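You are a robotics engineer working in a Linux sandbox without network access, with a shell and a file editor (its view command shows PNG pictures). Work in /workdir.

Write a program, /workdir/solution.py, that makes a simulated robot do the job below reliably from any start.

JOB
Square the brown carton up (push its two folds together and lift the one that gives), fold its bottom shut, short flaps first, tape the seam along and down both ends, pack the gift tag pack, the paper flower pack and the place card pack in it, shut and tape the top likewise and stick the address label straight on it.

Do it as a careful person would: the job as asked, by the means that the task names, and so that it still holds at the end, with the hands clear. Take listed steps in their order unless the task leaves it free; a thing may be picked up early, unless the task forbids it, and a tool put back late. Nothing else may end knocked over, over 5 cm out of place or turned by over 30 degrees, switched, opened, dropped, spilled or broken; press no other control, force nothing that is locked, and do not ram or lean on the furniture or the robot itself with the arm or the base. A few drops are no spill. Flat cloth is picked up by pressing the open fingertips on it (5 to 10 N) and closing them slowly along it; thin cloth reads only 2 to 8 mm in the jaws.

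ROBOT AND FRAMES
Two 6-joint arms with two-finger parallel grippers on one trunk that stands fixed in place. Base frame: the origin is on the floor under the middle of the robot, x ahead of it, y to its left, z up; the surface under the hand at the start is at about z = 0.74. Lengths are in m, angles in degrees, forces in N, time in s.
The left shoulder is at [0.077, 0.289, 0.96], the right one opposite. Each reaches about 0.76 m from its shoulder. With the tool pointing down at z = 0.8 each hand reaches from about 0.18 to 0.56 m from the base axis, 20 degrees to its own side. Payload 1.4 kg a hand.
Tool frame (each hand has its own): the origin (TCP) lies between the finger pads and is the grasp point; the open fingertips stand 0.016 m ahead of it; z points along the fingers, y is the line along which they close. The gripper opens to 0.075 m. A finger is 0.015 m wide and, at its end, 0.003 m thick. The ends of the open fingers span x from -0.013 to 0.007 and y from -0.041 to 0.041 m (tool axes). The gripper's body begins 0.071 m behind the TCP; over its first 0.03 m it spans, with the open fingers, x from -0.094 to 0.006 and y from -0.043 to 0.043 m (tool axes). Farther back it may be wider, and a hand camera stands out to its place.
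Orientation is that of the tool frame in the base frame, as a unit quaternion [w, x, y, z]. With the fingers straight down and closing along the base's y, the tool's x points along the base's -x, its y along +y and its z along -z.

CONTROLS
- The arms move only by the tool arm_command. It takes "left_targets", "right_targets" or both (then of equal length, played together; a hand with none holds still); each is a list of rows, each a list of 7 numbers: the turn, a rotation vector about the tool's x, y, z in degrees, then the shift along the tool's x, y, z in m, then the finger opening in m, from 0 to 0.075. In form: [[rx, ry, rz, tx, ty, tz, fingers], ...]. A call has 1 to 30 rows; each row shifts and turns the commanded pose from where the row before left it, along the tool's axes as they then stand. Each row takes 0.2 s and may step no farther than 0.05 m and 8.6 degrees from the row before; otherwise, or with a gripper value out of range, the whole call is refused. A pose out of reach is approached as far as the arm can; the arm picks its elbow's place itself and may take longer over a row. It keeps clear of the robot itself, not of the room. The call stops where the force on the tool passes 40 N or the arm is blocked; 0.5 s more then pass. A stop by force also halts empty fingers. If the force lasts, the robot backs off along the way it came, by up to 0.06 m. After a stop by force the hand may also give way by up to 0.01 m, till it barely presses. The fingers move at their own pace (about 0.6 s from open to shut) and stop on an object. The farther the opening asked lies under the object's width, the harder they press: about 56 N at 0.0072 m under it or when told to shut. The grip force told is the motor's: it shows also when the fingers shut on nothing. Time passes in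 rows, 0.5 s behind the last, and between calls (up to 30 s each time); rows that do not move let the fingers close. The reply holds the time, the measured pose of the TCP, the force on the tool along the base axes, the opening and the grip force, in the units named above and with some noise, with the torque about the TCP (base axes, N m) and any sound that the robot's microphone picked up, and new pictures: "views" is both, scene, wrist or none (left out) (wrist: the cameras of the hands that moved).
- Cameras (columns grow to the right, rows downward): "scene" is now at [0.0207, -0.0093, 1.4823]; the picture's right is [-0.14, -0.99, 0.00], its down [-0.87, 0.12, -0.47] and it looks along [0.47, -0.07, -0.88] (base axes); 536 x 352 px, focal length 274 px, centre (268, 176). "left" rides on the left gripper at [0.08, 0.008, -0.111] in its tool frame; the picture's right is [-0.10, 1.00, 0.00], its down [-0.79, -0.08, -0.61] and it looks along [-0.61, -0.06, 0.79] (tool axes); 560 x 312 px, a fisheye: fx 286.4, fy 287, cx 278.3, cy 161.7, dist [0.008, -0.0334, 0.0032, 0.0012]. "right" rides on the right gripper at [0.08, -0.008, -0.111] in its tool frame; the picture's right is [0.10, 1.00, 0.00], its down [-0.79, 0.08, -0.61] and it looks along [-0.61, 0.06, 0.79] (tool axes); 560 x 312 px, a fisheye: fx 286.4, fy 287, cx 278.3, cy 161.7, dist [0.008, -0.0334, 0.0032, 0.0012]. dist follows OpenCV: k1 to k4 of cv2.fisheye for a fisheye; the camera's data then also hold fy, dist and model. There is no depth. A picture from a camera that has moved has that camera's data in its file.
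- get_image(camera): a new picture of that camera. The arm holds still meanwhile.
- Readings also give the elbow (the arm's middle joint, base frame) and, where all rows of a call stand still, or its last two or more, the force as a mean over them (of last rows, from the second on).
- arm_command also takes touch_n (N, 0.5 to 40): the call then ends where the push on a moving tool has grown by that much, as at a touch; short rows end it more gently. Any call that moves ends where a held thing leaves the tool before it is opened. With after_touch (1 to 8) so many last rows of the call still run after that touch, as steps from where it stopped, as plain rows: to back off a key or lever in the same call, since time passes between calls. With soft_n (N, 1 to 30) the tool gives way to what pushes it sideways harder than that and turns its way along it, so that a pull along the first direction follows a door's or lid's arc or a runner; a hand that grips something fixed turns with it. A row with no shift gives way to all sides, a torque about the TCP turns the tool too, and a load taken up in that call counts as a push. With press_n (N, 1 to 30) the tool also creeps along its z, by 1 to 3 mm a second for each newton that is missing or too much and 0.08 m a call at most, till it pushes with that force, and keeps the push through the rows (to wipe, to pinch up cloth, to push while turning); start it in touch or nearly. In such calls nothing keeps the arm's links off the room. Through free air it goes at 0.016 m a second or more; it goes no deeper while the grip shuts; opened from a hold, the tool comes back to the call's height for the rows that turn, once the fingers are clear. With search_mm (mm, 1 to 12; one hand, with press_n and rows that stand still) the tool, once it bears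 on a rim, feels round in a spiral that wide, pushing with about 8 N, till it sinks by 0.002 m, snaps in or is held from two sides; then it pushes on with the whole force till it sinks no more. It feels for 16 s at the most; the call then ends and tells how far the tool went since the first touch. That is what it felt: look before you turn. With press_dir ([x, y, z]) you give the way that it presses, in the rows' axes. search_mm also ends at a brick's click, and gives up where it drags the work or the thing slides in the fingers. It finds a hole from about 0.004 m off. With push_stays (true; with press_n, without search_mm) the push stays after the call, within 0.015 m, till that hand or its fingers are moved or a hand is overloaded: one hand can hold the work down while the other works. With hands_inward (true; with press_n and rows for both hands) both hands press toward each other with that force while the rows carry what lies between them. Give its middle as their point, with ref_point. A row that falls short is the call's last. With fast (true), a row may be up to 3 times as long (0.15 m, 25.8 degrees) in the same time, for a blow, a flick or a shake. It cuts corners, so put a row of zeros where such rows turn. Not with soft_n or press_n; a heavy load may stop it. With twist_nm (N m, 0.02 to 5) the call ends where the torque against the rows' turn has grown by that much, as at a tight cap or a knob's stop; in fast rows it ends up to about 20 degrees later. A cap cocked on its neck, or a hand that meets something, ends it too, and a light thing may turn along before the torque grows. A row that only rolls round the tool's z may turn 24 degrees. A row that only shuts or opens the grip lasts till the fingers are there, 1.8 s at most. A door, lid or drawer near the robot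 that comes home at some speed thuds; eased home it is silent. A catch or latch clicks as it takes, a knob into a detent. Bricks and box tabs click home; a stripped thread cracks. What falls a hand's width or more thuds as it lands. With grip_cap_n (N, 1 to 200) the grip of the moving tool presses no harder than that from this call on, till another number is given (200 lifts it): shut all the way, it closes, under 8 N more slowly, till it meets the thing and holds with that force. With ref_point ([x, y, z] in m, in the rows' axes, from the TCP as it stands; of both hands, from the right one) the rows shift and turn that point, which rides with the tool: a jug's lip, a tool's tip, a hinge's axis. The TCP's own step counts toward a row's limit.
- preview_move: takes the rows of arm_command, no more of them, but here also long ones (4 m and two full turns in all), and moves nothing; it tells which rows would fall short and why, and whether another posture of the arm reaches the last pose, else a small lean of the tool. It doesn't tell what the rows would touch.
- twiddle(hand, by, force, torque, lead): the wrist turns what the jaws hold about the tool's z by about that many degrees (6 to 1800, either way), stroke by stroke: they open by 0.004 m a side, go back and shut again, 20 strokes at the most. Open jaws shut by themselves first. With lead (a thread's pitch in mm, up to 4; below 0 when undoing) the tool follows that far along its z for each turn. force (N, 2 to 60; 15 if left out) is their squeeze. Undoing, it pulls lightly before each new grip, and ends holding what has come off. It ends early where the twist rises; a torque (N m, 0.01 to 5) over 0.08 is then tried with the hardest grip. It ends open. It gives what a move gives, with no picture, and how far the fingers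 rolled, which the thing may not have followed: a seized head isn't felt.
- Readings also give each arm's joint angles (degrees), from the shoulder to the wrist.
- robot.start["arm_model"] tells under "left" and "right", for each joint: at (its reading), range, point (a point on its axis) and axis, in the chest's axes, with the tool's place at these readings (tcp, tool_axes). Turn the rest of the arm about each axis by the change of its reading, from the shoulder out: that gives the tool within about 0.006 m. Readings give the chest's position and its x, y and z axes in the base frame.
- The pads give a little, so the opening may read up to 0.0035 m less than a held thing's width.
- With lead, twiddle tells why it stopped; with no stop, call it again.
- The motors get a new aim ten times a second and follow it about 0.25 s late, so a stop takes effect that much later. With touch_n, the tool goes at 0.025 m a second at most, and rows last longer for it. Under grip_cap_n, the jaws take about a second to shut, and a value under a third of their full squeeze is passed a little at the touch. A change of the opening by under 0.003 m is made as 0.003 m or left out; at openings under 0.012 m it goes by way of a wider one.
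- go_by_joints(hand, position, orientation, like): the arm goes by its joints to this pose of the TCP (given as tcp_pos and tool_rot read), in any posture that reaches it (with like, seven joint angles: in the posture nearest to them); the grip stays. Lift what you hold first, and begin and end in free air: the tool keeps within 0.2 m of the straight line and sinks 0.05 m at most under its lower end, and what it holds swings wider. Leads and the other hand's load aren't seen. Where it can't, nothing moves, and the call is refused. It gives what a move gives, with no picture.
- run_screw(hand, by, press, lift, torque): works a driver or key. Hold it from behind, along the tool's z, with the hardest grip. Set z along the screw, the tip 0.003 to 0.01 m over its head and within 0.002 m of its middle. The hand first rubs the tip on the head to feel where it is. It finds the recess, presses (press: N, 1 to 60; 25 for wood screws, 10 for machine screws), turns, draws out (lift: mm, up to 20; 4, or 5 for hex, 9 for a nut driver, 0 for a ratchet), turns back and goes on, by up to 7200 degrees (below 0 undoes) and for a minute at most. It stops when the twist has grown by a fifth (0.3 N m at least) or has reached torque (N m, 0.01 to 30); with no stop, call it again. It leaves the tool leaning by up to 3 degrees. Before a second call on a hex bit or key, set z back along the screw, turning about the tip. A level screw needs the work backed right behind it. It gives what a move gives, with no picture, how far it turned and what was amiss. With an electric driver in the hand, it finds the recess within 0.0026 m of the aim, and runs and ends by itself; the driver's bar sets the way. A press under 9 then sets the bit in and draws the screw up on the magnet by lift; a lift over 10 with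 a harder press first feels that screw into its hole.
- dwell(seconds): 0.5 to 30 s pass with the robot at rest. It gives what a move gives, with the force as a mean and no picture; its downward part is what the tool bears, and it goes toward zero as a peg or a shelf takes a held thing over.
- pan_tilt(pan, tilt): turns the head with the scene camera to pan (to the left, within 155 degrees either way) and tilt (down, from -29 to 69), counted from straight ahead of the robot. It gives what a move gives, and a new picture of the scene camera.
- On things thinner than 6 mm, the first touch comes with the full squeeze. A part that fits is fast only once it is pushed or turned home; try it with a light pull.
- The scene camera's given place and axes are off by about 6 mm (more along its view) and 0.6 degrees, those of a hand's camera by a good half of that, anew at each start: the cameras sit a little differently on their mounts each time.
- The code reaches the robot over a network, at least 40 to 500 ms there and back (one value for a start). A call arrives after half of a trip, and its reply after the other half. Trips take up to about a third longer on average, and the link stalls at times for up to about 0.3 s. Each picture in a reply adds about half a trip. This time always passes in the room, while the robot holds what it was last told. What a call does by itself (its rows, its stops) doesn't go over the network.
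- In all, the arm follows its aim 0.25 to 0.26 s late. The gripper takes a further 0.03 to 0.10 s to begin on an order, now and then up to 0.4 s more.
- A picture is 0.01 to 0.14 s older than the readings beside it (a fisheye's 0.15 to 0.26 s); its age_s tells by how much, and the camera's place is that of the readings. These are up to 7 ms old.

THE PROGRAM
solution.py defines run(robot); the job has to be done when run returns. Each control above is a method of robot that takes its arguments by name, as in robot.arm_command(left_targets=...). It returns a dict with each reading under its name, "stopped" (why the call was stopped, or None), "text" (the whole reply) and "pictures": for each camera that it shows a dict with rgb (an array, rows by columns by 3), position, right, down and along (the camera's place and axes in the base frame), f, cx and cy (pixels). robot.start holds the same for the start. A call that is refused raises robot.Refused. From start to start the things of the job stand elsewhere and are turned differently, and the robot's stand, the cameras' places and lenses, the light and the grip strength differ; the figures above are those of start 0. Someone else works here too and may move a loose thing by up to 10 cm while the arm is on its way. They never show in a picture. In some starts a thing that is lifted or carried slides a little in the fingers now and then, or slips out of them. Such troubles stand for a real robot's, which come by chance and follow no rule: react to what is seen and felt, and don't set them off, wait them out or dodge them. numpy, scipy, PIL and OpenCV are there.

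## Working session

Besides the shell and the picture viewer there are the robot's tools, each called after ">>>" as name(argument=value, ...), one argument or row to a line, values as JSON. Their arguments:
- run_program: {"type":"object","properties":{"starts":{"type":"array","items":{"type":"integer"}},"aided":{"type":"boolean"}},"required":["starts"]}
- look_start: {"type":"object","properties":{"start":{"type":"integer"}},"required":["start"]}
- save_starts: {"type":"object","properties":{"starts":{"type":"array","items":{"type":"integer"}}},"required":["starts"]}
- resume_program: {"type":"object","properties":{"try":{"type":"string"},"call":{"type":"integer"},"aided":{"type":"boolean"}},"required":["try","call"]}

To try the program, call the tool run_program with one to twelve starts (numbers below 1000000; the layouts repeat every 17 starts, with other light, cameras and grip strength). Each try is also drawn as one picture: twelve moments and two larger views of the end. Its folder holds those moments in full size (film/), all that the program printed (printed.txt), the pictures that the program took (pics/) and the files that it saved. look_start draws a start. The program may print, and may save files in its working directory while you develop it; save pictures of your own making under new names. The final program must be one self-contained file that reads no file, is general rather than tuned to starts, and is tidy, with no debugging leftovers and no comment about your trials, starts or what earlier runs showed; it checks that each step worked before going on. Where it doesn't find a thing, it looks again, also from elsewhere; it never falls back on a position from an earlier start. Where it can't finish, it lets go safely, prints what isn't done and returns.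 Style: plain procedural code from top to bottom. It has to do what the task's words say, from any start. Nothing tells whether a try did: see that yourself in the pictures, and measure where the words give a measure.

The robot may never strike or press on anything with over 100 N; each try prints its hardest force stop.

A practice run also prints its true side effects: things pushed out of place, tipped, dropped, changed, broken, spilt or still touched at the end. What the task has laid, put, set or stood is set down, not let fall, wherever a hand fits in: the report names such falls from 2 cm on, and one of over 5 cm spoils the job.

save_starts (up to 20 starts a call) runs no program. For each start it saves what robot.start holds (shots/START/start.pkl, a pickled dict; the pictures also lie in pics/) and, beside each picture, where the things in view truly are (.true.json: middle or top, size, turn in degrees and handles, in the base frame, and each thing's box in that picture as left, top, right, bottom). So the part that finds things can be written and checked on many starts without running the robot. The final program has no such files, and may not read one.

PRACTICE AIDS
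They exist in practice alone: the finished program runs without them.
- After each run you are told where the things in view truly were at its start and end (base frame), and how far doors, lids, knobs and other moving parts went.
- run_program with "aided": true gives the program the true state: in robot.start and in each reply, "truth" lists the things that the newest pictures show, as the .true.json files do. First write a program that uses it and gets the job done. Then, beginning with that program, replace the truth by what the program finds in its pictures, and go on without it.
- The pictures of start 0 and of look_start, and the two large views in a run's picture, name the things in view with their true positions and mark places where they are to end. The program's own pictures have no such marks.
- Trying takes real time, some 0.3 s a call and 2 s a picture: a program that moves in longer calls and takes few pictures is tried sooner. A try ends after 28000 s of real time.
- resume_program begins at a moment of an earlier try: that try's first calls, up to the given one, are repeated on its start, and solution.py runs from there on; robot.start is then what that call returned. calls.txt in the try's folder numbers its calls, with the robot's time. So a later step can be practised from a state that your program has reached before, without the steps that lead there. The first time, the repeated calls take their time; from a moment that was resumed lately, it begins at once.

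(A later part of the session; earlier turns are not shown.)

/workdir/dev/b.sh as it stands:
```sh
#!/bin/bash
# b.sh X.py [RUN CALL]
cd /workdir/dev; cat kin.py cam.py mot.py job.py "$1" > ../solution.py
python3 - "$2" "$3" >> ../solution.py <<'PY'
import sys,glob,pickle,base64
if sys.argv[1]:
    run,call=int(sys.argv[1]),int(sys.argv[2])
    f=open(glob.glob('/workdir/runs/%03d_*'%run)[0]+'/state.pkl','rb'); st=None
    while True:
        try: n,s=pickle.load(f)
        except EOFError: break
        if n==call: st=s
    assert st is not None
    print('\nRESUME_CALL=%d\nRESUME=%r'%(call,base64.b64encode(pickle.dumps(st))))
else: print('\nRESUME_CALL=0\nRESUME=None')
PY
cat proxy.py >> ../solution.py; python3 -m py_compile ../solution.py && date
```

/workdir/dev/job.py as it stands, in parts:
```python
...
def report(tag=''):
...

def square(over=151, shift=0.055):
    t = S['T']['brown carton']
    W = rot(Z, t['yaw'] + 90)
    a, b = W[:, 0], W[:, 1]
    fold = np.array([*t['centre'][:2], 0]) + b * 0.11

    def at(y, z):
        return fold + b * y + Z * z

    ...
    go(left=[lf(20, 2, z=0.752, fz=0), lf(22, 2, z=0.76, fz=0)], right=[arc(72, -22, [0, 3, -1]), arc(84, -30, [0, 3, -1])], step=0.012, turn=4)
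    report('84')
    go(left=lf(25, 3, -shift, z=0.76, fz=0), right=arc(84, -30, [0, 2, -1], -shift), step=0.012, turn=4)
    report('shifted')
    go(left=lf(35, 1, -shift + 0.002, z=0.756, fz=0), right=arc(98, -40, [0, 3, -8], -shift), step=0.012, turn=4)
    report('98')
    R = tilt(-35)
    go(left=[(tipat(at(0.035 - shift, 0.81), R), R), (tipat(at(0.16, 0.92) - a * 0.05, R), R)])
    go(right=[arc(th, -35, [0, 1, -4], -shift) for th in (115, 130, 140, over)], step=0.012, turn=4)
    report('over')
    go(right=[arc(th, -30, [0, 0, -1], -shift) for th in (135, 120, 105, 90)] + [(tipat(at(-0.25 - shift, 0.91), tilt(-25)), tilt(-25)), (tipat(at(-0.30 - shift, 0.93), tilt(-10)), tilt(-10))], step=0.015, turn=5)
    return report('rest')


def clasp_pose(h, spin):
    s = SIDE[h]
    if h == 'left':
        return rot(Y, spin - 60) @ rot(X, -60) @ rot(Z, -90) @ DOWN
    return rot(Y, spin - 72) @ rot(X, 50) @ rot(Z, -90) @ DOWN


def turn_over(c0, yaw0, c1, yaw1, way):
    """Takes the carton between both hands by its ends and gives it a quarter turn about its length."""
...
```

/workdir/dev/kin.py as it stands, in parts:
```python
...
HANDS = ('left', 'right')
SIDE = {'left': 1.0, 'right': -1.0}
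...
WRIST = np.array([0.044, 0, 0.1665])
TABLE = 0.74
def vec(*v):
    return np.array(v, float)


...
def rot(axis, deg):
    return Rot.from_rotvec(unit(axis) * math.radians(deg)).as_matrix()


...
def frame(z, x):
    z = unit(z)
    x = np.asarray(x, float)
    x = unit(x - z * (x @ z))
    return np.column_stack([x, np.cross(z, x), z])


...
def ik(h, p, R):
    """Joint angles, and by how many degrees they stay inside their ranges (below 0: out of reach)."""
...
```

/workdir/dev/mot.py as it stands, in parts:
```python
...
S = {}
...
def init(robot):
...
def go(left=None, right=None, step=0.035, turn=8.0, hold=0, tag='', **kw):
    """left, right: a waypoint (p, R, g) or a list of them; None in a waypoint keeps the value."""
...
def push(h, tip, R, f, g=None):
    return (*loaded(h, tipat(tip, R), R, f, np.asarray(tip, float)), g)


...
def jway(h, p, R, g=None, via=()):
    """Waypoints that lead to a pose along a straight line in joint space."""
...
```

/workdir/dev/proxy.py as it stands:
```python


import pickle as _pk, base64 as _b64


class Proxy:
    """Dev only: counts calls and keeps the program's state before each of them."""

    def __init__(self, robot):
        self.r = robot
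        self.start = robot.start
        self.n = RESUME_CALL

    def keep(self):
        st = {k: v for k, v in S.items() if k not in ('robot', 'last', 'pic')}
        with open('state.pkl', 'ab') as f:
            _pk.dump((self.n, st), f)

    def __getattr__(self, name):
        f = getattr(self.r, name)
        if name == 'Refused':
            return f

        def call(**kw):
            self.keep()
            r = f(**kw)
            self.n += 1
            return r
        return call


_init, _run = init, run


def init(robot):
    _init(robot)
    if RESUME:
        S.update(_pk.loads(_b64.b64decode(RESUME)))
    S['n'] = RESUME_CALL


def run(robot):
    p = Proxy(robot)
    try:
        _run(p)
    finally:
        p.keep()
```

>>> resume_program(
  try="runs/023_start0",
  call=17,
  aided=true,
)

```text
start 0: the program ran to its end; ended at 66 s after 14 calls; force stops 0; side effects: none; picture: runs/024_start0/film.png
truly, at the start (base frame, m): brown carton middle [0.417, -0.15, 0.742], turned -90.0 degrees; gift tag pack middle [0.37, 0.026, 0.752], turned 28.0 degrees; brown carton inside top [0.377, -0.15, 0.818], turned -90.0 degrees; paper flower pack middle [0.328, 0.137, 0.757], turned -158.0 degrees; place card pack middle [0.443, 0.137, 0.755], turned -147.0 degrees; address label middle [0.544, 0.1, 0.815], turned -90.0 degrees; brown carton front bottom flap middle [0.333, -0.15, 0.742], turned to 0.0 degrees (shut 90.0, open 0.0); brown carton left bottom flap middle [0.337, -0.115, 0.748], turned to 0.0 degrees (shut 90.0, open 0.0); brown carton back bottom flap middle [0.333, -0.3, 0.751], turned to 0.0 degrees (shut 90.0, open 0.0); brown carton left wall middle [0.417, -0.115, 0.748], turned to 2.0 degrees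 (shut 90.0, open 0.0); brown carton back wall middle [0.417, -0.3, 0.751], turned to 178.0 degrees (shut 90.0, open 0.0); brown carton front top flap middle [0.501, -0.15, 0.742], turned to 0.0 degrees (shut 90.0, open 0.0); brown carton left top flap middle [0.497, -0.115, 0.748], turned to 0.0 degrees (shut 90.0, open 0.0); brown carton back top flap middle [0.501, -0.3, 0.751], turned to 0.0 degrees (shut 90.0, open 0.0); label feeder middle [0.577, 0.1, 0.777], turned -90.0 degrees; blue tape gun middle [0.457, -0.515, 0.769], turned 0.0 degrees
truly, at the end (base frame, m): brown carton middle [0.421, -0.173, 0.742], turned -92.0 degrees; gift tag pack middle [0.37, 0.026, 0.752], turned 28.0 degrees; brown carton inside top [0.382, -0.172, 0.818], turned -92.0 degrees; paper flower pack middle [0.328, 0.137, 0.757], turned -158.0 degrees; place card pack middle [0.443, 0.137, 0.755], turned -147.0 degrees; address label middle [0.544, 0.1, 0.815], turned -90.0 degrees; brown carton right wall middle [0.418, -0.281, 0.819], turned to 92.5 degrees (shut 90.0, open 0.0); brown carton right bottom flap middle [0.338, -0.279, 0.819], turned to 0.0 degrees (shut 90.0, open 0.0); brown carton right top flap middle [0.498, -0.283, 0.819], turned to -0.0 degrees (shut 90.0, open 0.0); blue tape gun middle [0.4, -0.525, 0.769], turned 33.0 degrees; brown carton back wall middle [0.421, -0.166, 0.895], turned to 87.5 degrees (shut 90.0, open 0.0); brown carton back bottom flap middle [0.338, -0.164, 0.895], turned to 0.0 degrees (shut 90.0, open 0.0); brown carton back top flap middle [0.505, -0.168, 0.895], turned to 0.0 degrees (shut 90.0, open 0.0); brown carton left bottom flap middle [0.344, -0.055, 0.819], turned to -0.0 degrees (shut 90.0, open 0.0); brown carton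 left wall middle [0.424, -0.058, 0.819], turned to 92.5 degrees (shut 90.0, open 0.0); brown carton front bottom flap middle [0.337, -0.17, 0.742], turned to 0.1 degrees (shut 90.0, open 0.0)
truly, parts that move: brown carton front bottom flap turns from 90 (shut) to 0 (open) degrees: 0 at the start, 0 to 0.1 on the way, 0.1 at the end; brown carton left bottom flap turns from 90 (shut) to 0 (open) degrees: 0 at the start, 0 to 0 on the way, -0 at the end; brown carton back bottom flap turns from 90 (shut) to 0 (open) degrees: 0 at the start, 0 to 0 on the way, 0 at the end; brown carton left wall turns from 90 (shut) to 0 (open) degrees: 2 at the start, 2 to 135 on the way, 92.5 at the end; brown carton back wall turns from 90 (shut) to 0 (open) degrees: 178 at the start, 45 to 178 on the way, 87.5 at the end; brown carton front top flap turns from 90 (shut) to 0 (open) degrees: 0 at the start, 0 to 0.1 on the way, 0 at the end; brown carton left top flap turns from 90 (shut) to 0 (open) degrees: 0 at the start, 0 to 0 on the way, -0 at the end; brown carton back top flap turns from 90 (shut) to 0 (open) degrees: 0 at the start, 0 to 0 on the way, 0 at the end
#18 t31  r [ 0.415 -0.182  0.852] e [-1. -8.  7.] [-3.  0.  1.] F [-1.5, -4.2, 6.3] g 0.0 42.8
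#19 pic scene
    over wall [135.] [0.422, -0.179, 0.742] -91.0 0 in [0.383, -0.179, 0.818] bB 0 fB 0 lB 0 rB -0 bT 0 fT 0 rT -0 []
#20 t35  r [ 0.415 -0.359  0.887] e [1. 0. 1.] [0. 0. 0.] F [1.0, 0.1, 1.3] g 0.0 43.4
#21 pic scene
    rest wall [75.9] [0.421, -0.178, 0.742] -91.0 0 in [0.382, -0.177, 0.818] bB 0 fB 0 lB 0 rB -0 bT 0 fT 0 []
#22 pic scene
    rest 5 s wall [75.9] [0.421, -0.178, 0.742] -91.0 0 in [0.382, -0.177, 0.818] bB 0 fB 0 lB 0 rB -0 bT 0 fT 0 []
#23 t42  r [ 0.415 -0.29   0.898] e [-1. -2.  1.] [-0.  0. -0.] F [-3.0, -1.7, -0.8] g 0.0 42.9
#24 t46  r [ 0.414 -0.179  0.849] e [-1. -5.  5.] [-2.  0.  1.] F [3.5, 1.0, 3.6] g 0.0 42.5
#25 pic scene
    over wall [135.] [0.421, -0.173, 0.742] -92.0 0 in [0.382, -0.172, 0.818] bB 0 fB 0 lB -0 rB 0 bT 0 fT 0 rT -0 []
#26 t60  r [ 0.414 -0.358  0.886] e [-1.  1. -0.] [-0. -0. -0.] F [1.1, 0.9, -0.5] g 0.0 43.1
#27 pic scene
    rest wall [92.5] [0.421, -0.173, 0.742] -92.0 0 in [0.382, -0.172, 0.818] bB 0 fB 0 lB -0 rB 0 bT 0 fT 0 lT -0 []
#28 pic scene
    rest 5 s wall [92.5] [0.421, -0.173, 0.742] -92.0 0 in [0.382, -0.172, 0.818] bB 0 fB 0 lB -0 rB 0 bT 0 fT 0 lT -0 []
```

```bash
cd /workdir/dev
python3 - <<'E'
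s=open('job.py').read()
s=s.replace("for th in (115, 130, 140, over)], step=0.012, turn=4)\n","for th in (115, 128, over)], step=0.012, turn=4)\n    S['robot'].dwell(seconds=8)\n").replace("over=151","over=138").replace("for th in (135, 120, 105, 90)]","for th in (120, 105, 90)]")
open('job.py','w').write(s)
E
cat > p2.py <<'E'


def run(robot):
    init(robot); S['quiet'] = 0
    c = S['T']['brown carton']
    go(right=(vec(0.40, -0.39, 0.93), None))
    turn_over(vec(*c['centre'][:2], 0.817), c['yaw'] + 90, vec(0.42, -0.17, 0.861), -5, 1)
    report('stood')
E
./b.sh p2.py 24 28
```

```text
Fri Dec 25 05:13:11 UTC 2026
```

>>> resume_program(
  try="runs/024_start0",
  call=28,
  aided=true,
)

```text
start 0: the program ran to its end; ended at 78 s after 9 calls; force stops 0; side effects: none; picture: runs/025_start0/film.png
truly, at the start (base frame, m): brown carton middle [0.417, -0.15, 0.742], turned -90.0 degrees; gift tag pack middle [0.37, 0.026, 0.752], turned 28.0 degrees; brown carton inside top [0.377, -0.15, 0.818], turned -90.0 degrees; paper flower pack middle [0.328, 0.137, 0.757], turned -158.0 degrees; place card pack middle [0.443, 0.137, 0.755], turned -147.0 degrees; address label middle [0.544, 0.1, 0.815], turned -90.0 degrees; brown carton front bottom flap middle [0.333, -0.15, 0.742], turned to 0.0 degrees (shut 90.0, open 0.0); brown carton left bottom flap middle [0.337, -0.115, 0.748], turned to 0.0 degrees (shut 90.0, open 0.0); brown carton back bottom flap middle [0.333, -0.3, 0.751], turned to 0.0 degrees (shut 90.0, open 0.0); brown carton left wall middle [0.417, -0.115, 0.748], turned to 2.0 degrees (shut 90.0, open 0.0); brown carton back wall middle [0.417, -0.3, 0.751], turned to 178.0 degrees (shut 90.0, open 0.0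); brown carton front top flap middle [0.501, -0.15, 0.742], turned to 0.0 degrees (shut 90.0, open 0.0); brown carton left top flap middle [0.497, -0.115, 0.748], turned to 0.0 degrees (shut 90.0, open 0.0); brown carton back top flap middle [0.501, -0.3, 0.751], turned to 0.0 degrees (shut 90.0, open 0.0); label feeder middle [0.577, 0.1, 0.777], turned -90.0 degrees; blue tape gun middle [0.457, -0.515, 0.769], turned 0.0 degrees
truly, at the end (base frame, m): brown carton middle [0.396, -0.108, 0.742], turned -91.0 degrees; gift tag pack middle [0.37, 0.043, 0.752], turned 14.0 degrees; brown carton inside top [0.356, -0.107, 0.818], turned -91.0 degrees; paper flower pack middle [0.328, 0.137, 0.757], turned -158.0 degrees; place card pack middle [0.443, 0.137, 0.755], turned -147.0 degrees; address label middle [0.544, 0.1, 0.815], turned -90.0 degrees; brown carton left top flap middle [0.477, -0.038, 0.808], turned to 0.1 degrees (shut 90.0, open 0.0); brown carton left wall middle [0.397, -0.037, 0.808], turned to 57.1 degrees (shut 90.0, open 0.0); brown carton right wall middle [0.393, -0.26, 0.806], turned to 57.1 degrees (shut 90.0, open 0.0); brown carton right top flap middle [0.473, -0.261, 0.805], turned to -0.0 degrees (shut 90.0, open 0.0); brown carton left bottom flap middle [0.317, -0.036, 0.808], turned to 0.1 degrees (shut 90.0, open 0.0); brown carton back wall middle [0.395, -0.189, 0.871], turned to 122.9 degrees (shut 90.0, open 0.0); brown carton right bottom flap middle [0.314, -0.259, 0.805], turned to -0.0 degrees (shut 90.0, open 0.0); brown carton back top flap middle [0.478, -0.19, 0.871], turned to 0.0 degrees (shut 90.0, open 0.0); brown carton back bottom flap middle [0.311, -0.188, 0.871], turned to 0.0 degrees (shut 90.0, open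 0.0); label feeder middle [0.577, 0.1, 0.777], turned -90.0 degrees
truly, parts that move: brown carton front bottom flap turns from 90 (shut) to 0 (open) degrees: 0 at the start, 0 to 0.1 on the way, 0 at the end; brown carton left bottom flap turns from 90 (shut) to 0 (open) degrees: 0 at the start, 0 to 0.1 on the way, 0.1 at the end; brown carton back bottom flap turns from 90 (shut) to 0 (open) degrees: 0 at the start, 0 to 0 on the way, 0 at the end; brown carton left wall turns from 90 (shut) to 0 (open) degrees: 2 at the start, 2 to 135 on the way, 57.1 at the end; brown carton back wall turns from 90 (shut) to 0 (open) degrees: 178 at the start, 45 to 178 on the way, 122.9 at the end; brown carton front top flap turns from 90 (shut) to 0 (open) degrees: 0 at the start, 0 to 0 on the way, 0 at the end; brown carton left top flap turns from 90 (shut) to 0 (open) degrees: 0 at the start, 0 to 0.5 on the way, 0.1 at the end; brown carton back top flap turns from 90 (shut) to 0 (open) degrees: 0 at the start, 0 to 0 on the way, 0 at the end
#29 t61  r [ 0.398 -0.39   0.928] e [-2.  0. -2.] [-0. -0. -0.] F [1.0, 0.5, -1.6] g 0.0 43.4
#30 t65  l [0.421 0.004 0.935] e [1. 2. 1.] [0. 0. 0.] F [0.1, 1.2, 1.6] g 0.0401 0.0
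#30 t65  r [ 0.403 -0.345  0.932] e [-2.  1. -1.] [-0.  0.  0.] F [-1.5, 3.1, 1.5] g 0.0401 0.1
#31 t67  l [ 0.417 -0.019  0.819] e [-2. -1. -2.] [ 0.  0. -0.] F [-1.1, 1.7, 2.1] g 0.0401 0.1
#31 t67  r [ 0.405 -0.328  0.822] e [-1. -2.  2.] [ 0. -0.  0.] F [-1.9, 1.7, 2.5] g 0.0401 0.0
#32 t68  l [ 0.42  -0.047  0.824] e [ 10.  15. -10.] [2. 0. 5.] F [-2.4, 11.4, 2.5] g 0.0399 0.1
#32 t68  r [ 0.407 -0.299  0.822] e [  7. -10.  -3.] [-3. -1. -2.] F [-1.9, -10.7, 4.2] g 0.0397 0.0
   !! reach right -1.2 [-22.  46.  86.  84.  45.  67.]
#34 t76  l [ 0.436 -0.062  0.9  ] e [ 2. -6. 27.] [-6.  0. -1.] F [-0.2, 6.0, 13.9] g 0.0395 0.2
#34 t76  r [ 0.418 -0.288  0.902] e [ 4. -1. 26.] [ 5. -1. -3.] F [-3.8, -14.8, 19.7] g 0.0393 0.0
#35 pic scene
    turned wall [70.5] [0.404, -0.134, 0.743] -92.0 2 in None bB 0 fB 0 lB 0 rB -0 bT 0 lT 0 []
   !! reach right -2.7 [-28.  53.  80.  86.  51.  62.]
#36 t78  l [ 0.436 -0.007  0.87 ] e [-2. -1.  2.] [-1.  0. -0.] F [-4.1, 0.9, 0.6] g 0.0401 0.1
#36 t78  r [ 0.412 -0.334  0.869] e [ 4. -2. -2.] [-0. -1. -0.] F [-0.2, 0.6, -0.6] g 0.0401 0.1
#37 pic scene
    stood wall [55.7] [0.396, -0.108, 0.742] -91.0 0 in [0.356, -0.107, 0.818] bB 0 fB 0 lB 0 rB -0 bT 0 lT 0 []
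```

```bash
cd /workdir/dev; ls ../runs/025*/film; python3 v.py last 3 0.7 f3:12
```

```text
00_26s.png
01_31s.png
02_41s.png
03_41s.png
04_46s.png
05_56s.png
06_65s.png
07_75s.png
08_76s.png
09_76s.png
10_78s.png
11_78s.png
/workdir/runs/025_start0 2 (1344, 840)
```

View /workdir/pics/a.png

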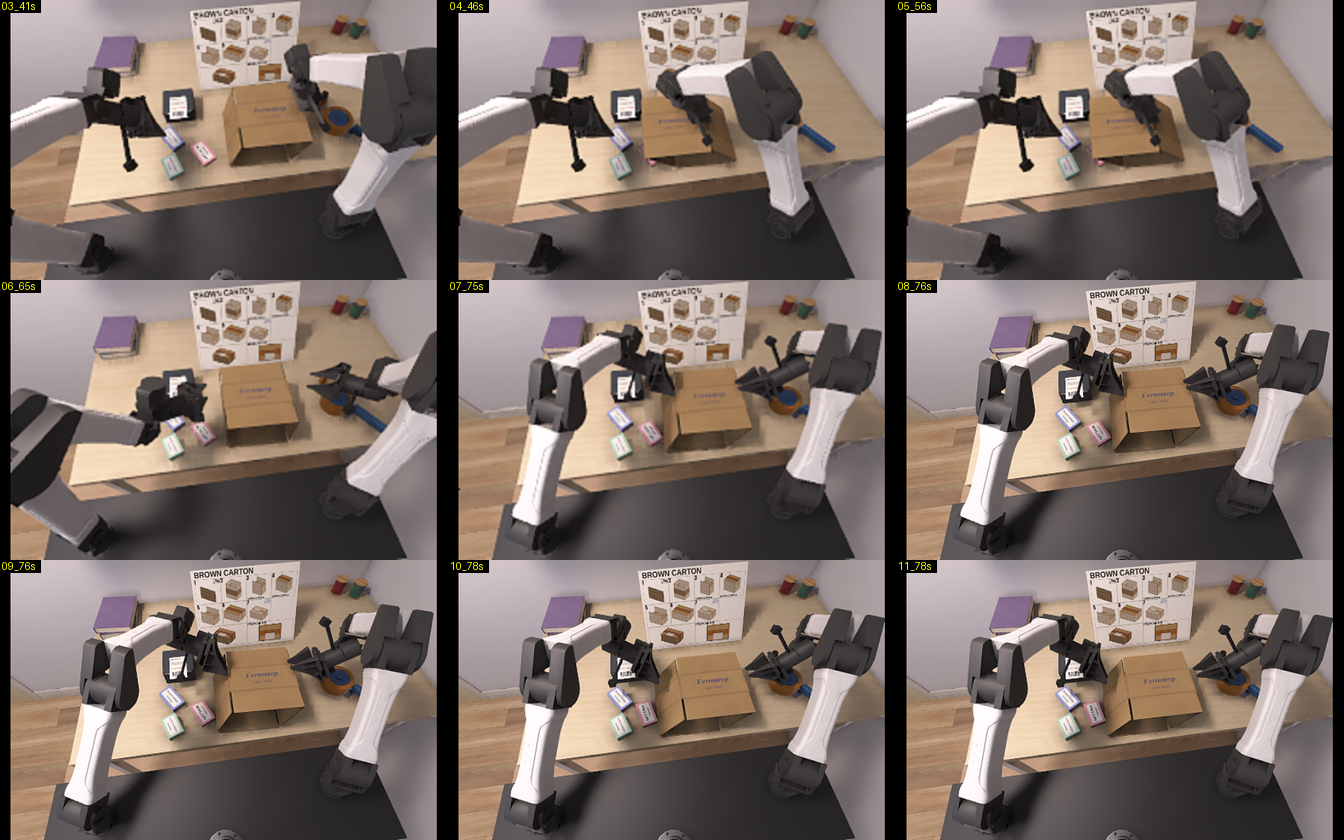

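```bash
cd /workdir/dev; cat > p2.py <<'E'


def run(robot):
    init(robot); S['quiet'] = 0
    c0 = vec(0.421, -0.173, 0.817)
    def hands(c, yaw, spin, out, f):
        W = rot(Z, yaw)
        return {h: push(h, c + W @ Y * SIDE[h] * (0.111 + out), W @ clasp_pose(h, spin), W @ Y * -SIDE[h] * f + Z * 0.5 * (f > 0), 0.04) for h in HANDS}
    def run(ways, **kw):
        go(**{h: [w[h] for w in ways] for h in HANDS}, **kw)
    report('clasped')
    for z, sp in ((0.84, 0), (0.88, 0), (0.895, 15), (0.897, 30), (0.897, 60)):
        run([hands(vec(0.421, -0.173, z), -2, sp, 0, 7)], step=0.015, turn=5)
        report('%.3f %d' % (z, sp))
E
./b.sh p2.py 25 32
```

```text
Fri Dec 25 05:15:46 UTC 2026
```

>>> resume_program(
  try="runs/025_start0",
  call=32,
  aided=true,
)

```text
start 0: the program ran to its end; ended at 76 s after 11 calls; force stops 0; side effects: none; picture: runs/026_start0/film.png
truly, at the start (base frame, m): brown carton middle [0.417, -0.15, 0.742], turned -90.0 degrees; gift tag pack middle [0.37, 0.026, 0.752], turned 28.0 degrees; brown carton inside top [0.377, -0.15, 0.818], turned -90.0 degrees; paper flower pack middle [0.328, 0.137, 0.757], turned -158.0 degrees; place card pack middle [0.443, 0.137, 0.755], turned -147.0 degrees; address label middle [0.544, 0.1, 0.815], turned -90.0 degrees; brown carton front bottom flap middle [0.333, -0.15, 0.742], turned to 0.0 degrees (shut 90.0, open 0.0); brown carton left bottom flap middle [0.337, -0.115, 0.748], turned to 0.0 degrees (shut 90.0, open 0.0); brown carton back bottom flap middle [0.333, -0.3, 0.751], turned to 0.0 degrees (shut 90.0, open 0.0); brown carton left wall middle [0.417, -0.115, 0.748], turned to 2.0 degrees (shut 90.0, open 0.0); brown carton back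 wall middle [0.417, -0.3, 0.751], turned to 178.0 degrees (shut 90.0, open 0.0); brown carton front top flap middle [0.501, -0.15, 0.742], turned to 0.0 degrees (shut 90.0, open 0.0); brown carton left top flap middle [0.497, -0.115, 0.748], turned to 0.0 degrees (shut 90.0, open 0.0); brown carton back top flap middle [0.501, -0.3, 0.751], turned to 0.0 degrees (shut 90.0, open 0.0); label feeder middle [0.577, 0.1, 0.777], turned -90.0 degrees; blue tape gun middle [0.457, -0.515, 0.769], turned 0.0 degrees
truly, at the end (base frame, m): brown carton middle [0.406, -0.134, 0.742], turned -91.0 degrees; gift tag pack middle [0.37, 0.028, 0.752], turned 27.0 degrees; paper flower pack middle [0.328, 0.137, 0.757], turned -158.0 degrees; place card pack middle [0.443, 0.137, 0.755], turned -147.0 degrees; address label middle [0.544, 0.1, 0.815], turned -90.0 degrees; brown carton left wall middle [0.408, -0.036, 0.818], turned to 79.3 degrees (shut 90.0, open 0.0); brown carton right wall middle [0.403, -0.26, 0.817], turned to 79.3 degrees (shut 90.0, open 0.0); brown carton back wall middle [0.406, -0.162, 0.893], turned to 100.7 degrees (shut 90.0, open 0.0); brown carton left top flap middle [0.488, -0.038, 0.818], turned to -0.0 degrees (shut 90.0, open 0.0); brown carton right top flap middle [0.483, -0.261, 0.817], turned to -0.0 degrees (shut 90.0, open 0.0); brown carton back top flap middle [0.489, -0.164, 0.893], turned to 0.0 degrees (shut 90.0, open 0.0); brown carton left bottom flap middle [0.328, -0.034, 0.818], turned to 0.0 degrees (shut 90.0, open 0.0); brown carton right bottom flap middle [0.323, -0.258, 0.817], turned to -0.0 degrees (shut 90.0, open 0.0); brown carton back bottom flap middle [0.322, -0.16, 0.893], turned to 0.0 degrees (shut 90.0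, open 0.0); brown carton front bottom flap middle [0.322, -0.132, 0.742], turned to 0.0 degrees (shut 90.0, open 0.0); label feeder middle [0.577, 0.1, 0.777], turned -90.0 degrees
truly, parts that move: brown carton front bottom flap turns from 90 (shut) to 0 (open) degrees: 0 at the start, 0 to 0.1 on the way, 0 at the end; brown carton left bottom flap turns from 90 (shut) to 0 (open) degrees: 0 at the start, 0 to 0 on the way, 0 at the end; brown carton back bottom flap turns from 90 (shut) to 0 (open) degrees: 0 at the start, 0 to 0 on the way, 0 at the end; brown carton left wall turns from 90 (shut) to 0 (open) degrees: 2 at the start, 2 to 92.5 on the way, 79.3 at the end; brown carton back wall turns from 90 (shut) to 0 (open) degrees: 178 at the start, 87.5 to 178 on the way, 100.7 at the end; brown carton front top flap turns from 90 (shut) to 0 (open) degrees: 0 at the start, 0 to 1.2 on the way, 1 at the end; brown carton left top flap turns from 90 (shut) to 0 (open) degrees: 0 at the start, 0 to 0 on the way, -0 at the end; brown carton back top flap turns from 90 (shut) to 0 (open) degrees: 0 at the start, 0 to 0 on the way, 0 at the end
#33 pic scene
    clasped wall [87.8] [0.425, -0.169, 0.742] -92.0 0 in [0.386, -0.167, 0.818] bB 0 fB 0 lB -0 rB 0 fT 0 lT -0 rT -0 []
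#34 t70  l [ 0.42  -0.047  0.84 ] e [ 11.  15. -16.] [3. 2. 5.] F [2.1, 6.4, -4.9] g 0.0401 0.0
#34 t70  r [ 0.408 -0.297  0.841] e [ 8. -8. -7.] [-3. -0. -3.] F [0.8, -8.5, -1.4] g 0.0401 0.0
#35 pic scene
    0.840 0 wall [82.5] [0.424, -0.166, 0.751] -92.0 5 in [0.386, -0.159, 0.829] bB 0 lB -0 rB 0 bT 0 fT 1 lT -0 rT -0 []
#36 t71  l [ 0.412 -0.053  0.88 ] e [  3.   9. -17.] [3. 2. 3.] F [3.8, 1.6, -6.0] g 0.0401 0.5
#36 t71  r [ 0.405 -0.295  0.885] e [ 5. -6. -3.] [-1.  1. -2.] F [2.3, -1.9, -3.8] g 0.0401 0.1
#37 pic scene
    0.880 0 wall [68.4] [0.415, -0.164, 0.774] -89.0 16 in [0.378, -0.142, 0.849] bB 0 lB -0 rB 0 bT 0 fT 1 lT -0 rT -0 []
#38 t72  l [ 0.413 -0.06   0.913] e [ 0.  2. -2.] [ 0. -0.  0.] F [-0.8, 0.8, -1.4] g 0.0401 0.0
#38 t72  r [ 0.402 -0.29   0.906] e [-0. -1. -1.] [-0.  0. -0.] F [-1.6, 0.0, -1.0] g 0.0401 0.0
#39 pic scene
    0.895 15 wall [59.5] [0.413, -0.157, 0.783] -88.0 22 in [0.373, -0.13, 0.854] bB 0 lB -0 rB 0 bT 0 fT 1 lT -0 rT -0 []
#40 t74  l [ 0.417 -0.061  0.917] e [-1.  1. -3.] [0. 0. 0.] F [-2.3, 1.4, -1.2] g 0.0401 0.3
#40 t74  r [ 0.406 -0.29   0.91 ] e [ 0. -2. -2.] [-0. -0.  0.] F [-2.1, 1.6, 0.5] g 0.0401 0.0
#41 pic scene
    0.897 30 wall [59.4] [0.413, -0.147, 0.777] -87.0 19 in [0.372, -0.124, 0.85] bB 0 lB -0 rB 0 bT 0 fT 1 lT -0 rT -0 []
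#42 t76  l [ 0.425 -0.061  0.919] e [-0. -0.  1.] [-0. -1.  0.] F [-3.8, 2.5, 0.2] g 0.0401 0.0
#42 t76  r [ 0.412 -0.289  0.916] e [-1. -0. -0.] [-0. -0. -0.] F [-3.0, 1.0, 0.6] g 0.0401 0.0
#43 pic scene
    0.897 60 wall [79.3] [0.406, -0.134, 0.742] -91.0 0 in [0.367, -0.133, 0.818] bB 0 lB 0 rB -0 bT 0 fT 1 lT -0 rT -0 []
```

```bash
cd /workdir/dev; python3 v.py last 3 1.5 s:@130,60,430,270
```

```text
/workdir/runs/026_start0 6 (1350, 630)
```

View /workdir/pics/a.png

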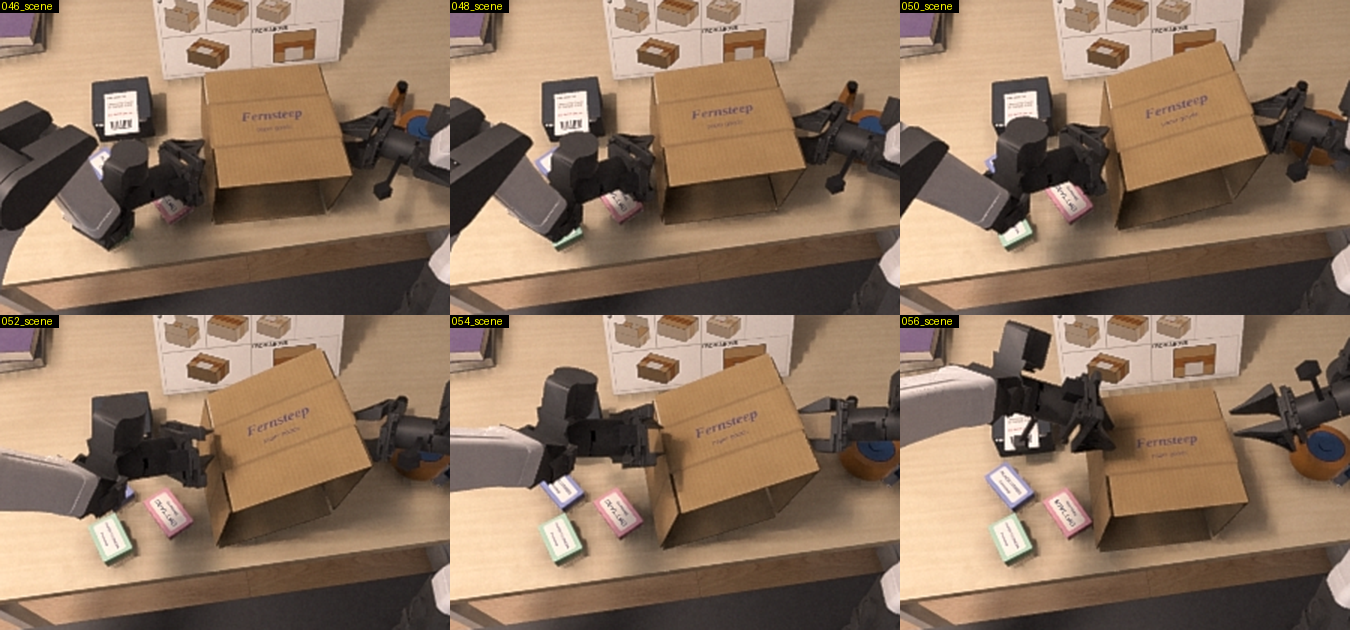

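```bash
cd /workdir/dev
cat > /tmp/a.py <<'E'
exec(open('/workdir/dev/geo.py').read())
def pinch(h,c,yaw,turn,bend,al,flip,off=0.0,depth=0.035):
    C=rot(Z,yaw)@rot(Y,turn)
    hinge=c+C@vec(-0.0455,off*SIDE[h],0.075)
    F=C@rot(Y,bend)
    e,n,y=-F[:,0],F[:,2],F[:,1]
    z=-e*math.cos(math.radians(al))-y*SIDE[h]*math.sin(math.radians(al))
    R=frame(z,np.cross(n*flip,z))
    return hinge+e*(0.076-depth)-z*0.008,R
for h in HANDS:
  for flip in (1,-1):
    for al in (0,20,35,50):
      out=[]
      for c,yaw in (((0.42,-0.17),0),((0.32,-0.17),0),((0.52,-0.17),0),((0.42,-0.27),0),((0.42,-0.08),0),((0.42,-0.17),28),((0.42,-0.17),-28)):
        row=[]
        for bend in (0,20,40):
            p,R=pinch(h,vec(*c,0.817),yaw,0,bend,al,flip); q,m=ik(h,p,R); w=p-R@WRIST
            row.append('%3d'%m+('*' if w[0]<0.19 and w[2]<0.96 else ' '))
        out.append(''.join(row))
      fin=[]
      for x in (0.38,0.44):
        p,R=pinch(h,vec(x,-0.17,0.875),0,90,5,al,flip); q,m=ik(h,p,R); fin.append('%3d'%m)
      print(h[0],flip,al,'|'.join(out),'FIN',*fin,q.round())
E
python3 /tmp/a.py
```

```text
l 1 0   2* 15   5 |-132* 12   6 | 13  21 -28 |-26*-69 -102 |  5* 16  35 |-267 -184 -151 |  6* 40  51  FIN -191 -227 [ 47.  70.  14. 100.  86. -43.]
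l 1 20  17* 30  46 | 11* 20  39 | 23  40  45 | 21* 28 -13 |  1* 33  49 | -4*-44 -48 | -1  37  46  FIN -124 -164 [ 44.  68.  14.  88.  72. -44.]
l 1 35   9* 46  59 |  7* 33  48 | 16  44  59 | 25* 43  42 | -6* 35  46 | 10* 18  32 | -5  32  43  FIN -74 -117 [ 41.  68.  14.  77.  61. -42.]
l 1 50   3* 32  56 |  0* 31* 48 | 11  38  56 | 21* 45  62 |-12* 21  36 | 24* 31* 43 | -5  28  41  FIN -22 -68 [ 38.  69.  14.  64.  50. -37.]
l -1 0   5*-27 -36 |-54*-60 -54 | 17  -9 -22 |  2*-33 -48 | -2*-20 -30 |-182*-108 -98 | -4  11   3  FIN -134 -172 [ 42.  68.  14. 102.  87. 132.]
l -1 20   4* -2 -17 |  0*-14*-30 | 12   4  -9 | 22* -4 -21 |-11*  1 -12 | -3*-52*-57 | -5  16  10  FIN -68 -108 [ 38.  69.  14.  89.  71. 130.]
l -1 35   0   5 -10 | -5* -1*-18 | 10   8  -4 | 17   3 -13 |-15   7  -5 | 13*-18*-39 | -2  18  13  FIN -22 -65 [ 35.  70.  14.  77.  59. 132.]
l -1 50   0   8  -6 | -8*  4*-12 | 11  10  -2 | 16   6  -9 |-14  10  -2 | 11  -3 -25 |  3  19  15  FIN -26 -27 [ 33.  74.  14.  62.  48. 138.]
r 1 0 -78* -7   4 | -7*-42 -23 |-34  10  12 |-104*-13   9 |-39* -3 -12 |-62  -3  17 |-14*-58 -48  FIN  -6 -39 [ 10.  62.  14. 109.  89. 100.]
r 1 20 -80*-10   8 |-133*-54*  0 |-31  11  20 |-69* -5  13 |-52*  0   3 |-36  11  29 |-47* -9*-21  FIN   2 -13 [ 4. 55. 33. 96. 70. 94.]
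r 1 35 -61  -4  10 |-143*-41* -2 |-23  18  25 |-45   5  22 |-50   0   9 |-22   9  24 |-60* -6* -9  FIN   7  -4 [-1. 51. 47. 88. 55. 89.]
r 1 50 -41   4  16 |-103*-16*  0 |-13  26  27 |-28   5  16 |-39   3  13 |-26   6  17 |-63 -16  -2  FIN  10   0 [-4. 52. 55. 83. 40. 84.]
r -1 0 -40*  8  25 | -7* 12  23 |-21  21  39 |-84* -9  12 |-17* 22  40 |-88*-10  11 |-30  12  32  FIN -13 -58 [ 20.  63.  14. 108.  88. -70.]
r -1 20 -67* -5  13 |-93* -7   8 |-32  11  29 |-108*-14   9 |-32* 10  26 |-75  -5   6 |-20* 20  34  FIN  -2 -37 [ 13.  62.  14. 105.  69. -76.]
r -1 35 -83*-10   8 |-150*-22   1 |-35   9  26 |-94*-10  11 |-45*  2  17 |-52 -14 -15 |-33*  8  19  FIN   3 -21 [  8.  62.  14. 104.  55. -80.]
r -1 50 -79*-10   7 |-132*-64* -1 |-30  12  27 |-66*-11 -11 |-52* -2  11 | -9 -51 -49 |-48* -1*  8  FIN   6  -8 [  3.  52.  38.  91.  40. -85.]
```

```bash
cd /workdir/dev; python3 - <<'E'
exec(open('/tmp/a.py').read().split("for h in HANDS")[0])
for h in HANDS:
  for al in (35,45,55):
    for yaw in (0,-15):
      out=[]
      for x,y in ((0.40,-0.17),(0.44,-0.17),(0.48,-0.17),(0.44,-0.1),(0.44,-0.24)):
        row=[]
        for bend in (-10,-20,-30,-40):
            p,R=pinch(h,vec(x,y,0.865),yaw,90,bend,al,1); q,m=ik(h,p,R); row.append('%4d'%m)
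        out.append(''.join(row))
      print(h[0],al,yaw,'|'.join(out),q.round())
E
```

```text
l 35 0  -35   9  35  50| -62 -27  19  40| -90 -54 -18  25| -21  26  47  58|-107 -75 -44 -14 [ 56.  72.  14.  43.  97. -50.]
l 35 -15  -59 -18  30  50| -87 -44   8  39|-115 -72 -29  22| -47   8  41  47|-131 -91 -52 -14 [ 54.  72.  14.  43.  83. -61.]
l 45 0    8  34  49  61| -31  13  37  51| -61 -27  18  39|  18  41  57  57| -75 -45 -15  23 [ 54.  57.  48.  18.  87. -52.]
l 45 -15  -36  15  41  52| -65 -25  25  46| -96 -54 -14  31| -29  24  48  46|-107 -69 -32  15 [ 51.  61.  40.  24.  72. -62.]
l 55 0   33  48  59  61|   9  33  48  60| -33   9  33  48|  36  48  53  57| -44 -17  21  37 [ 51.  52.  61.   3.  77. -52.]
l 55 -15  -13  30  47  51| -44   1  34  48| -77 -39   9  36| -12  33  40  43| -84 -49 -15  26 [ 48.  58.  50.  12.  61. -61.]
r 35 0   26  26  26  26|  25  26  25  25|  18  25  25  25|  14  15  15  16|  16  32  37  37 [-12.  17. 114.  16.  48.  77.]
r 35 -15   10  10  10  11|   9   9  10  11|   9   9  10  11|  -1   0   0   2|  21  21  21  21 [-11.   9. 127.   2.  57.  93.]
r 45 0   30  30  30  29|  26  29  29  29|  19  29  29  28|  16  16  17  17|  13  29  31  29 [-14.  24. 109.  21.  37.  72.]
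r 45 -15   12  12  12  13|  11  11  12  13|  10  11  11  13|  -1   0   1   4|  24  24  24  24 [-15.  15. 124.   1.  45.  90.]
r 55 0   26  25  24  23|  26  25  24  23|  19  25  24  23|  17  18  18  19|   8  22  22  19 [-16.  32. 101.  30.  27.  63.]
r 55 -15   12  13  13  15|  11  12  12  14|  10  11  12  13|  -2   0   1   4|  26  26  26  25 [-17.  21. 121.   0.  34.  87.]
```

```bash
cd /workdir/dev; cat > /tmp/b.py <<'E'
exec(open('/tmp/a.py').read().split("for h in HANDS")[0])
import itertools
res=[]
for h in HANDS:
 for flip in (1,-1):
  for al in (-20,-10,0,10,20,30,45):
    out=[]
    for b0 in (20,35,50):
      ms=[]
      for c,yaw in (((0.42,-0.17),0),((0.34,-0.17),0),((0.52,-0.17),0),((0.42,-0.29),0),((0.42,-0.08),0),((0.42,-0.17),28),((0.42,-0.17),-28)):
        ms.append(ik(h,*pinch(h,vec(*c,0.817),yaw,0,b0,al,flip))[1])
      out.append('%4d/%3d'%(min(ms),ms[0]))
    fin=[]
    for x,y in ((0.40,-0.17),(0.44,-0.17),(0.44,-0.1)):
      fin.append(''.join('%4d'%ik(h,*pinch(h,vec(x,y,0.865),0,90,b,al,flip))[1] for b in (-15,-30,-45)))
    print(h[0],flip,'%3d'%al,*out,' FIN','|'.join(fin))
E
python3 /tmp/b.py
```

```text
l 1 -20 -276/-103 -251/-100 -236/-115  FIN -205-166-131|-224-180-145|-169-121 -82
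l 1 -10 -237/-29 -208/-45 -193/-67  FIN -167-125 -89|-187-143-103|-134 -86 -41
l 1   0 -184/ 15 -156/ 16 -144/-25  FIN -133 -89 -47|-154-107 -62|-103 -52   8
l 1  10 -111/ 22  -99/ 35  -96/ 26  FIN -100 -53   0|-123 -72 -24| -74 -19  36
l 1  20  -44/ 30  -47/ 42  -52/ 48  FIN  -67 -18  34| -91 -39  21| -45  22  52
l 1  30   15/ 41   16/ 50  -13/ 63  FIN  -34  25  50| -60   0  41| -16  40  57
l 1  45   25/ 36   36/ 57   40/ 67  FIN   23  49  59| -15  37  57|  31  57  54
l -1 -20 -207/-46 -185/-66 -197/-79  FIN -158-122 -90|-176-136 -98|-120 -75 -33
l -1 -10 -163/-53 -136/-50 -141/-46  FIN -119 -76 -34|-138 -91 -44| -84 -33 -22
l -1   0 -108/-27  -97/-35 -100/-36  FIN  -81 -33 -23|-101 -50 -19| -50 -16 -14
l -1  10  -62/-11  -60/-23  -61/-28  FIN  -45 -20 -16| -67 -16 -13| -19 -11  -8
l -1  20  -52/ -2  -57/-14  -58/-22  FIN  -18 -16 -11| -36 -13  -8| -10  -8  -4
l -1  30  -27/  3  -41/ -9  -49/-17  FIN  -17 -13  -7| -14 -11  -5|  -9  -6  -1
l -1  45   -7/  7  -24/ -3  -37/-13  FIN  -18 -12  -5| -15 -10  -3|  -9  -5   0
r 1 -20  -48/-18  -58/-20  -64/-16  FIN    1  -1  -1|   3   1   1|  -5  -8  -9
r 1 -10  -53/ -1  -61/ -5  -54/ -4  FIN    6   5   6|   8   7   8|   0  -1   0
r 1   0  -58/ -7  -50/  5  -43/  4  FIN   11  11  11|  13  12  13|   4   3   4
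r 1  10  -28/-10  -33/  4  -32/ 11  FIN   16  16  16|  17  17  17|   8   8   9
r 1  20  -38/-10  -20/  3  -23/ 18  FIN   20  20  20|  20  20  21|  11  11  12
r 1  30  -19/ -7  -10/  4  -16/ 19  FIN   24  24  24|  24  24  24|  13  14  15
r 1  45  -16/  1   -4/  9   -8/ 22  FIN   30  30  29|  29  29  29|  16  17  18
r -1 -20   -4/ 12    6/ 26    6/ 38  FIN    8  31  38|   3  29  40| -29  16  37
r -1 -10   -8/ 17    6/ 29   22/ 42  FIN   16  39  48|  11  38  50|  -2  29  45
r -1   0  -11/  8    5/ 21   22/ 35  FIN   22  46  47|  18  44  47|  10  38  54
r -1  10  -13/  0    3/ 14   15/ 29  FIN   27  46  42|  23  44  42|  19  46  50
r -1  20  -13/ -5    3/  8    6/ 24  FIN   31  42  38|  27  40  39|  27  48  46
r -1  30  -15/ -9   -7/  4   -5/ 21  FIN   34  38  35|  30  37  36|  33  46  43
r -1  45  -55/-11  -40/  2  -29/ 18  FIN   32  32  32|  32  32  31|  42  42  40
```

```bash
cd /workdir/dev; cat >> job.py <<'E'


def stand_up(c0, yaw0, c1, yaw1):
    """Pinches the upper flap that faces the robot and stands the carton on its far end."""
    def pinch(hinge, yaw, slope, g, out=0.0):
        F = rot(Z, yaw) @ rot(Y, slope)
        z = F @ rot(Z, -10) @ X
        return hinge - F[:, 0] * (0.052 + out), frame(z, np.cross(-F[:, 2], z)), g
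    W0, W1 = rot(Z, yaw0), rot(Z, yaw1)
    h0 = vec(*c0[:2], 0.894) + W0 @ vec(-0.0455, 0, 0)
    low = h0 + W0 @ vec(-0.012, 0, -0.022)
    go(right=jway('right', *pinch(low + Z * 0.02, yaw0, 35, 0.07, 0.07)), step=0.045, turn=8.5)
    go(right=[pinch(low, yaw0, 35, 0.07, 0.04), pinch(low, yaw0, 35, 0.07)], step=0.02)
    go(right=pinch(h0, yaw0, 35, 0.0), hold=3, step=0.01)
    report('pinched')
    foot = vec(*c1[:2], TABLE) + W1 @ vec(-0.075, 0, 0)

    def over(t, lift=0.0):
        return foot + W1 @ rot(Y, t) @ vec(-0.167, 0, 0.15) + Z * lift
    mid = (h0 + over(68)) / 2
    go(right=[pinch(vec(mid[0], mid[1], 0.96), (yaw0 + yaw1) / 2, 60, 0.0), pinch(over(68, 0.025), yaw1, 85, 0.0)], step=0.02, turn=6)
    report('hung')
    go(right=[pinch(over(68), yaw1, 85, 0.0), pinch(over(78), yaw1, 82, 0.0), pinch(over(90), yaw1, 75, 0.0)], step=0.012, turn=5)
    report('stood')
    go(right=pinch(over(90), yaw1, 75, 0.05), hold=2)
    go(right=pinch(over(90), yaw1, 65, 0.05, 0.055), step=0.02)
    report('free')
E
cat > p2.py <<'E'


def run(robot):
    init(robot); S['quiet'] = 0
    c = S['T']['brown carton']
    go(right=(vec(0.40, -0.39, 0.95), None))
    stand_up(c['centre'], c['yaw'] + 90, (0.43, -0.17), 0)
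E
./b.sh p2.py 24 28
```

```text
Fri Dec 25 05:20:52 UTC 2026
```

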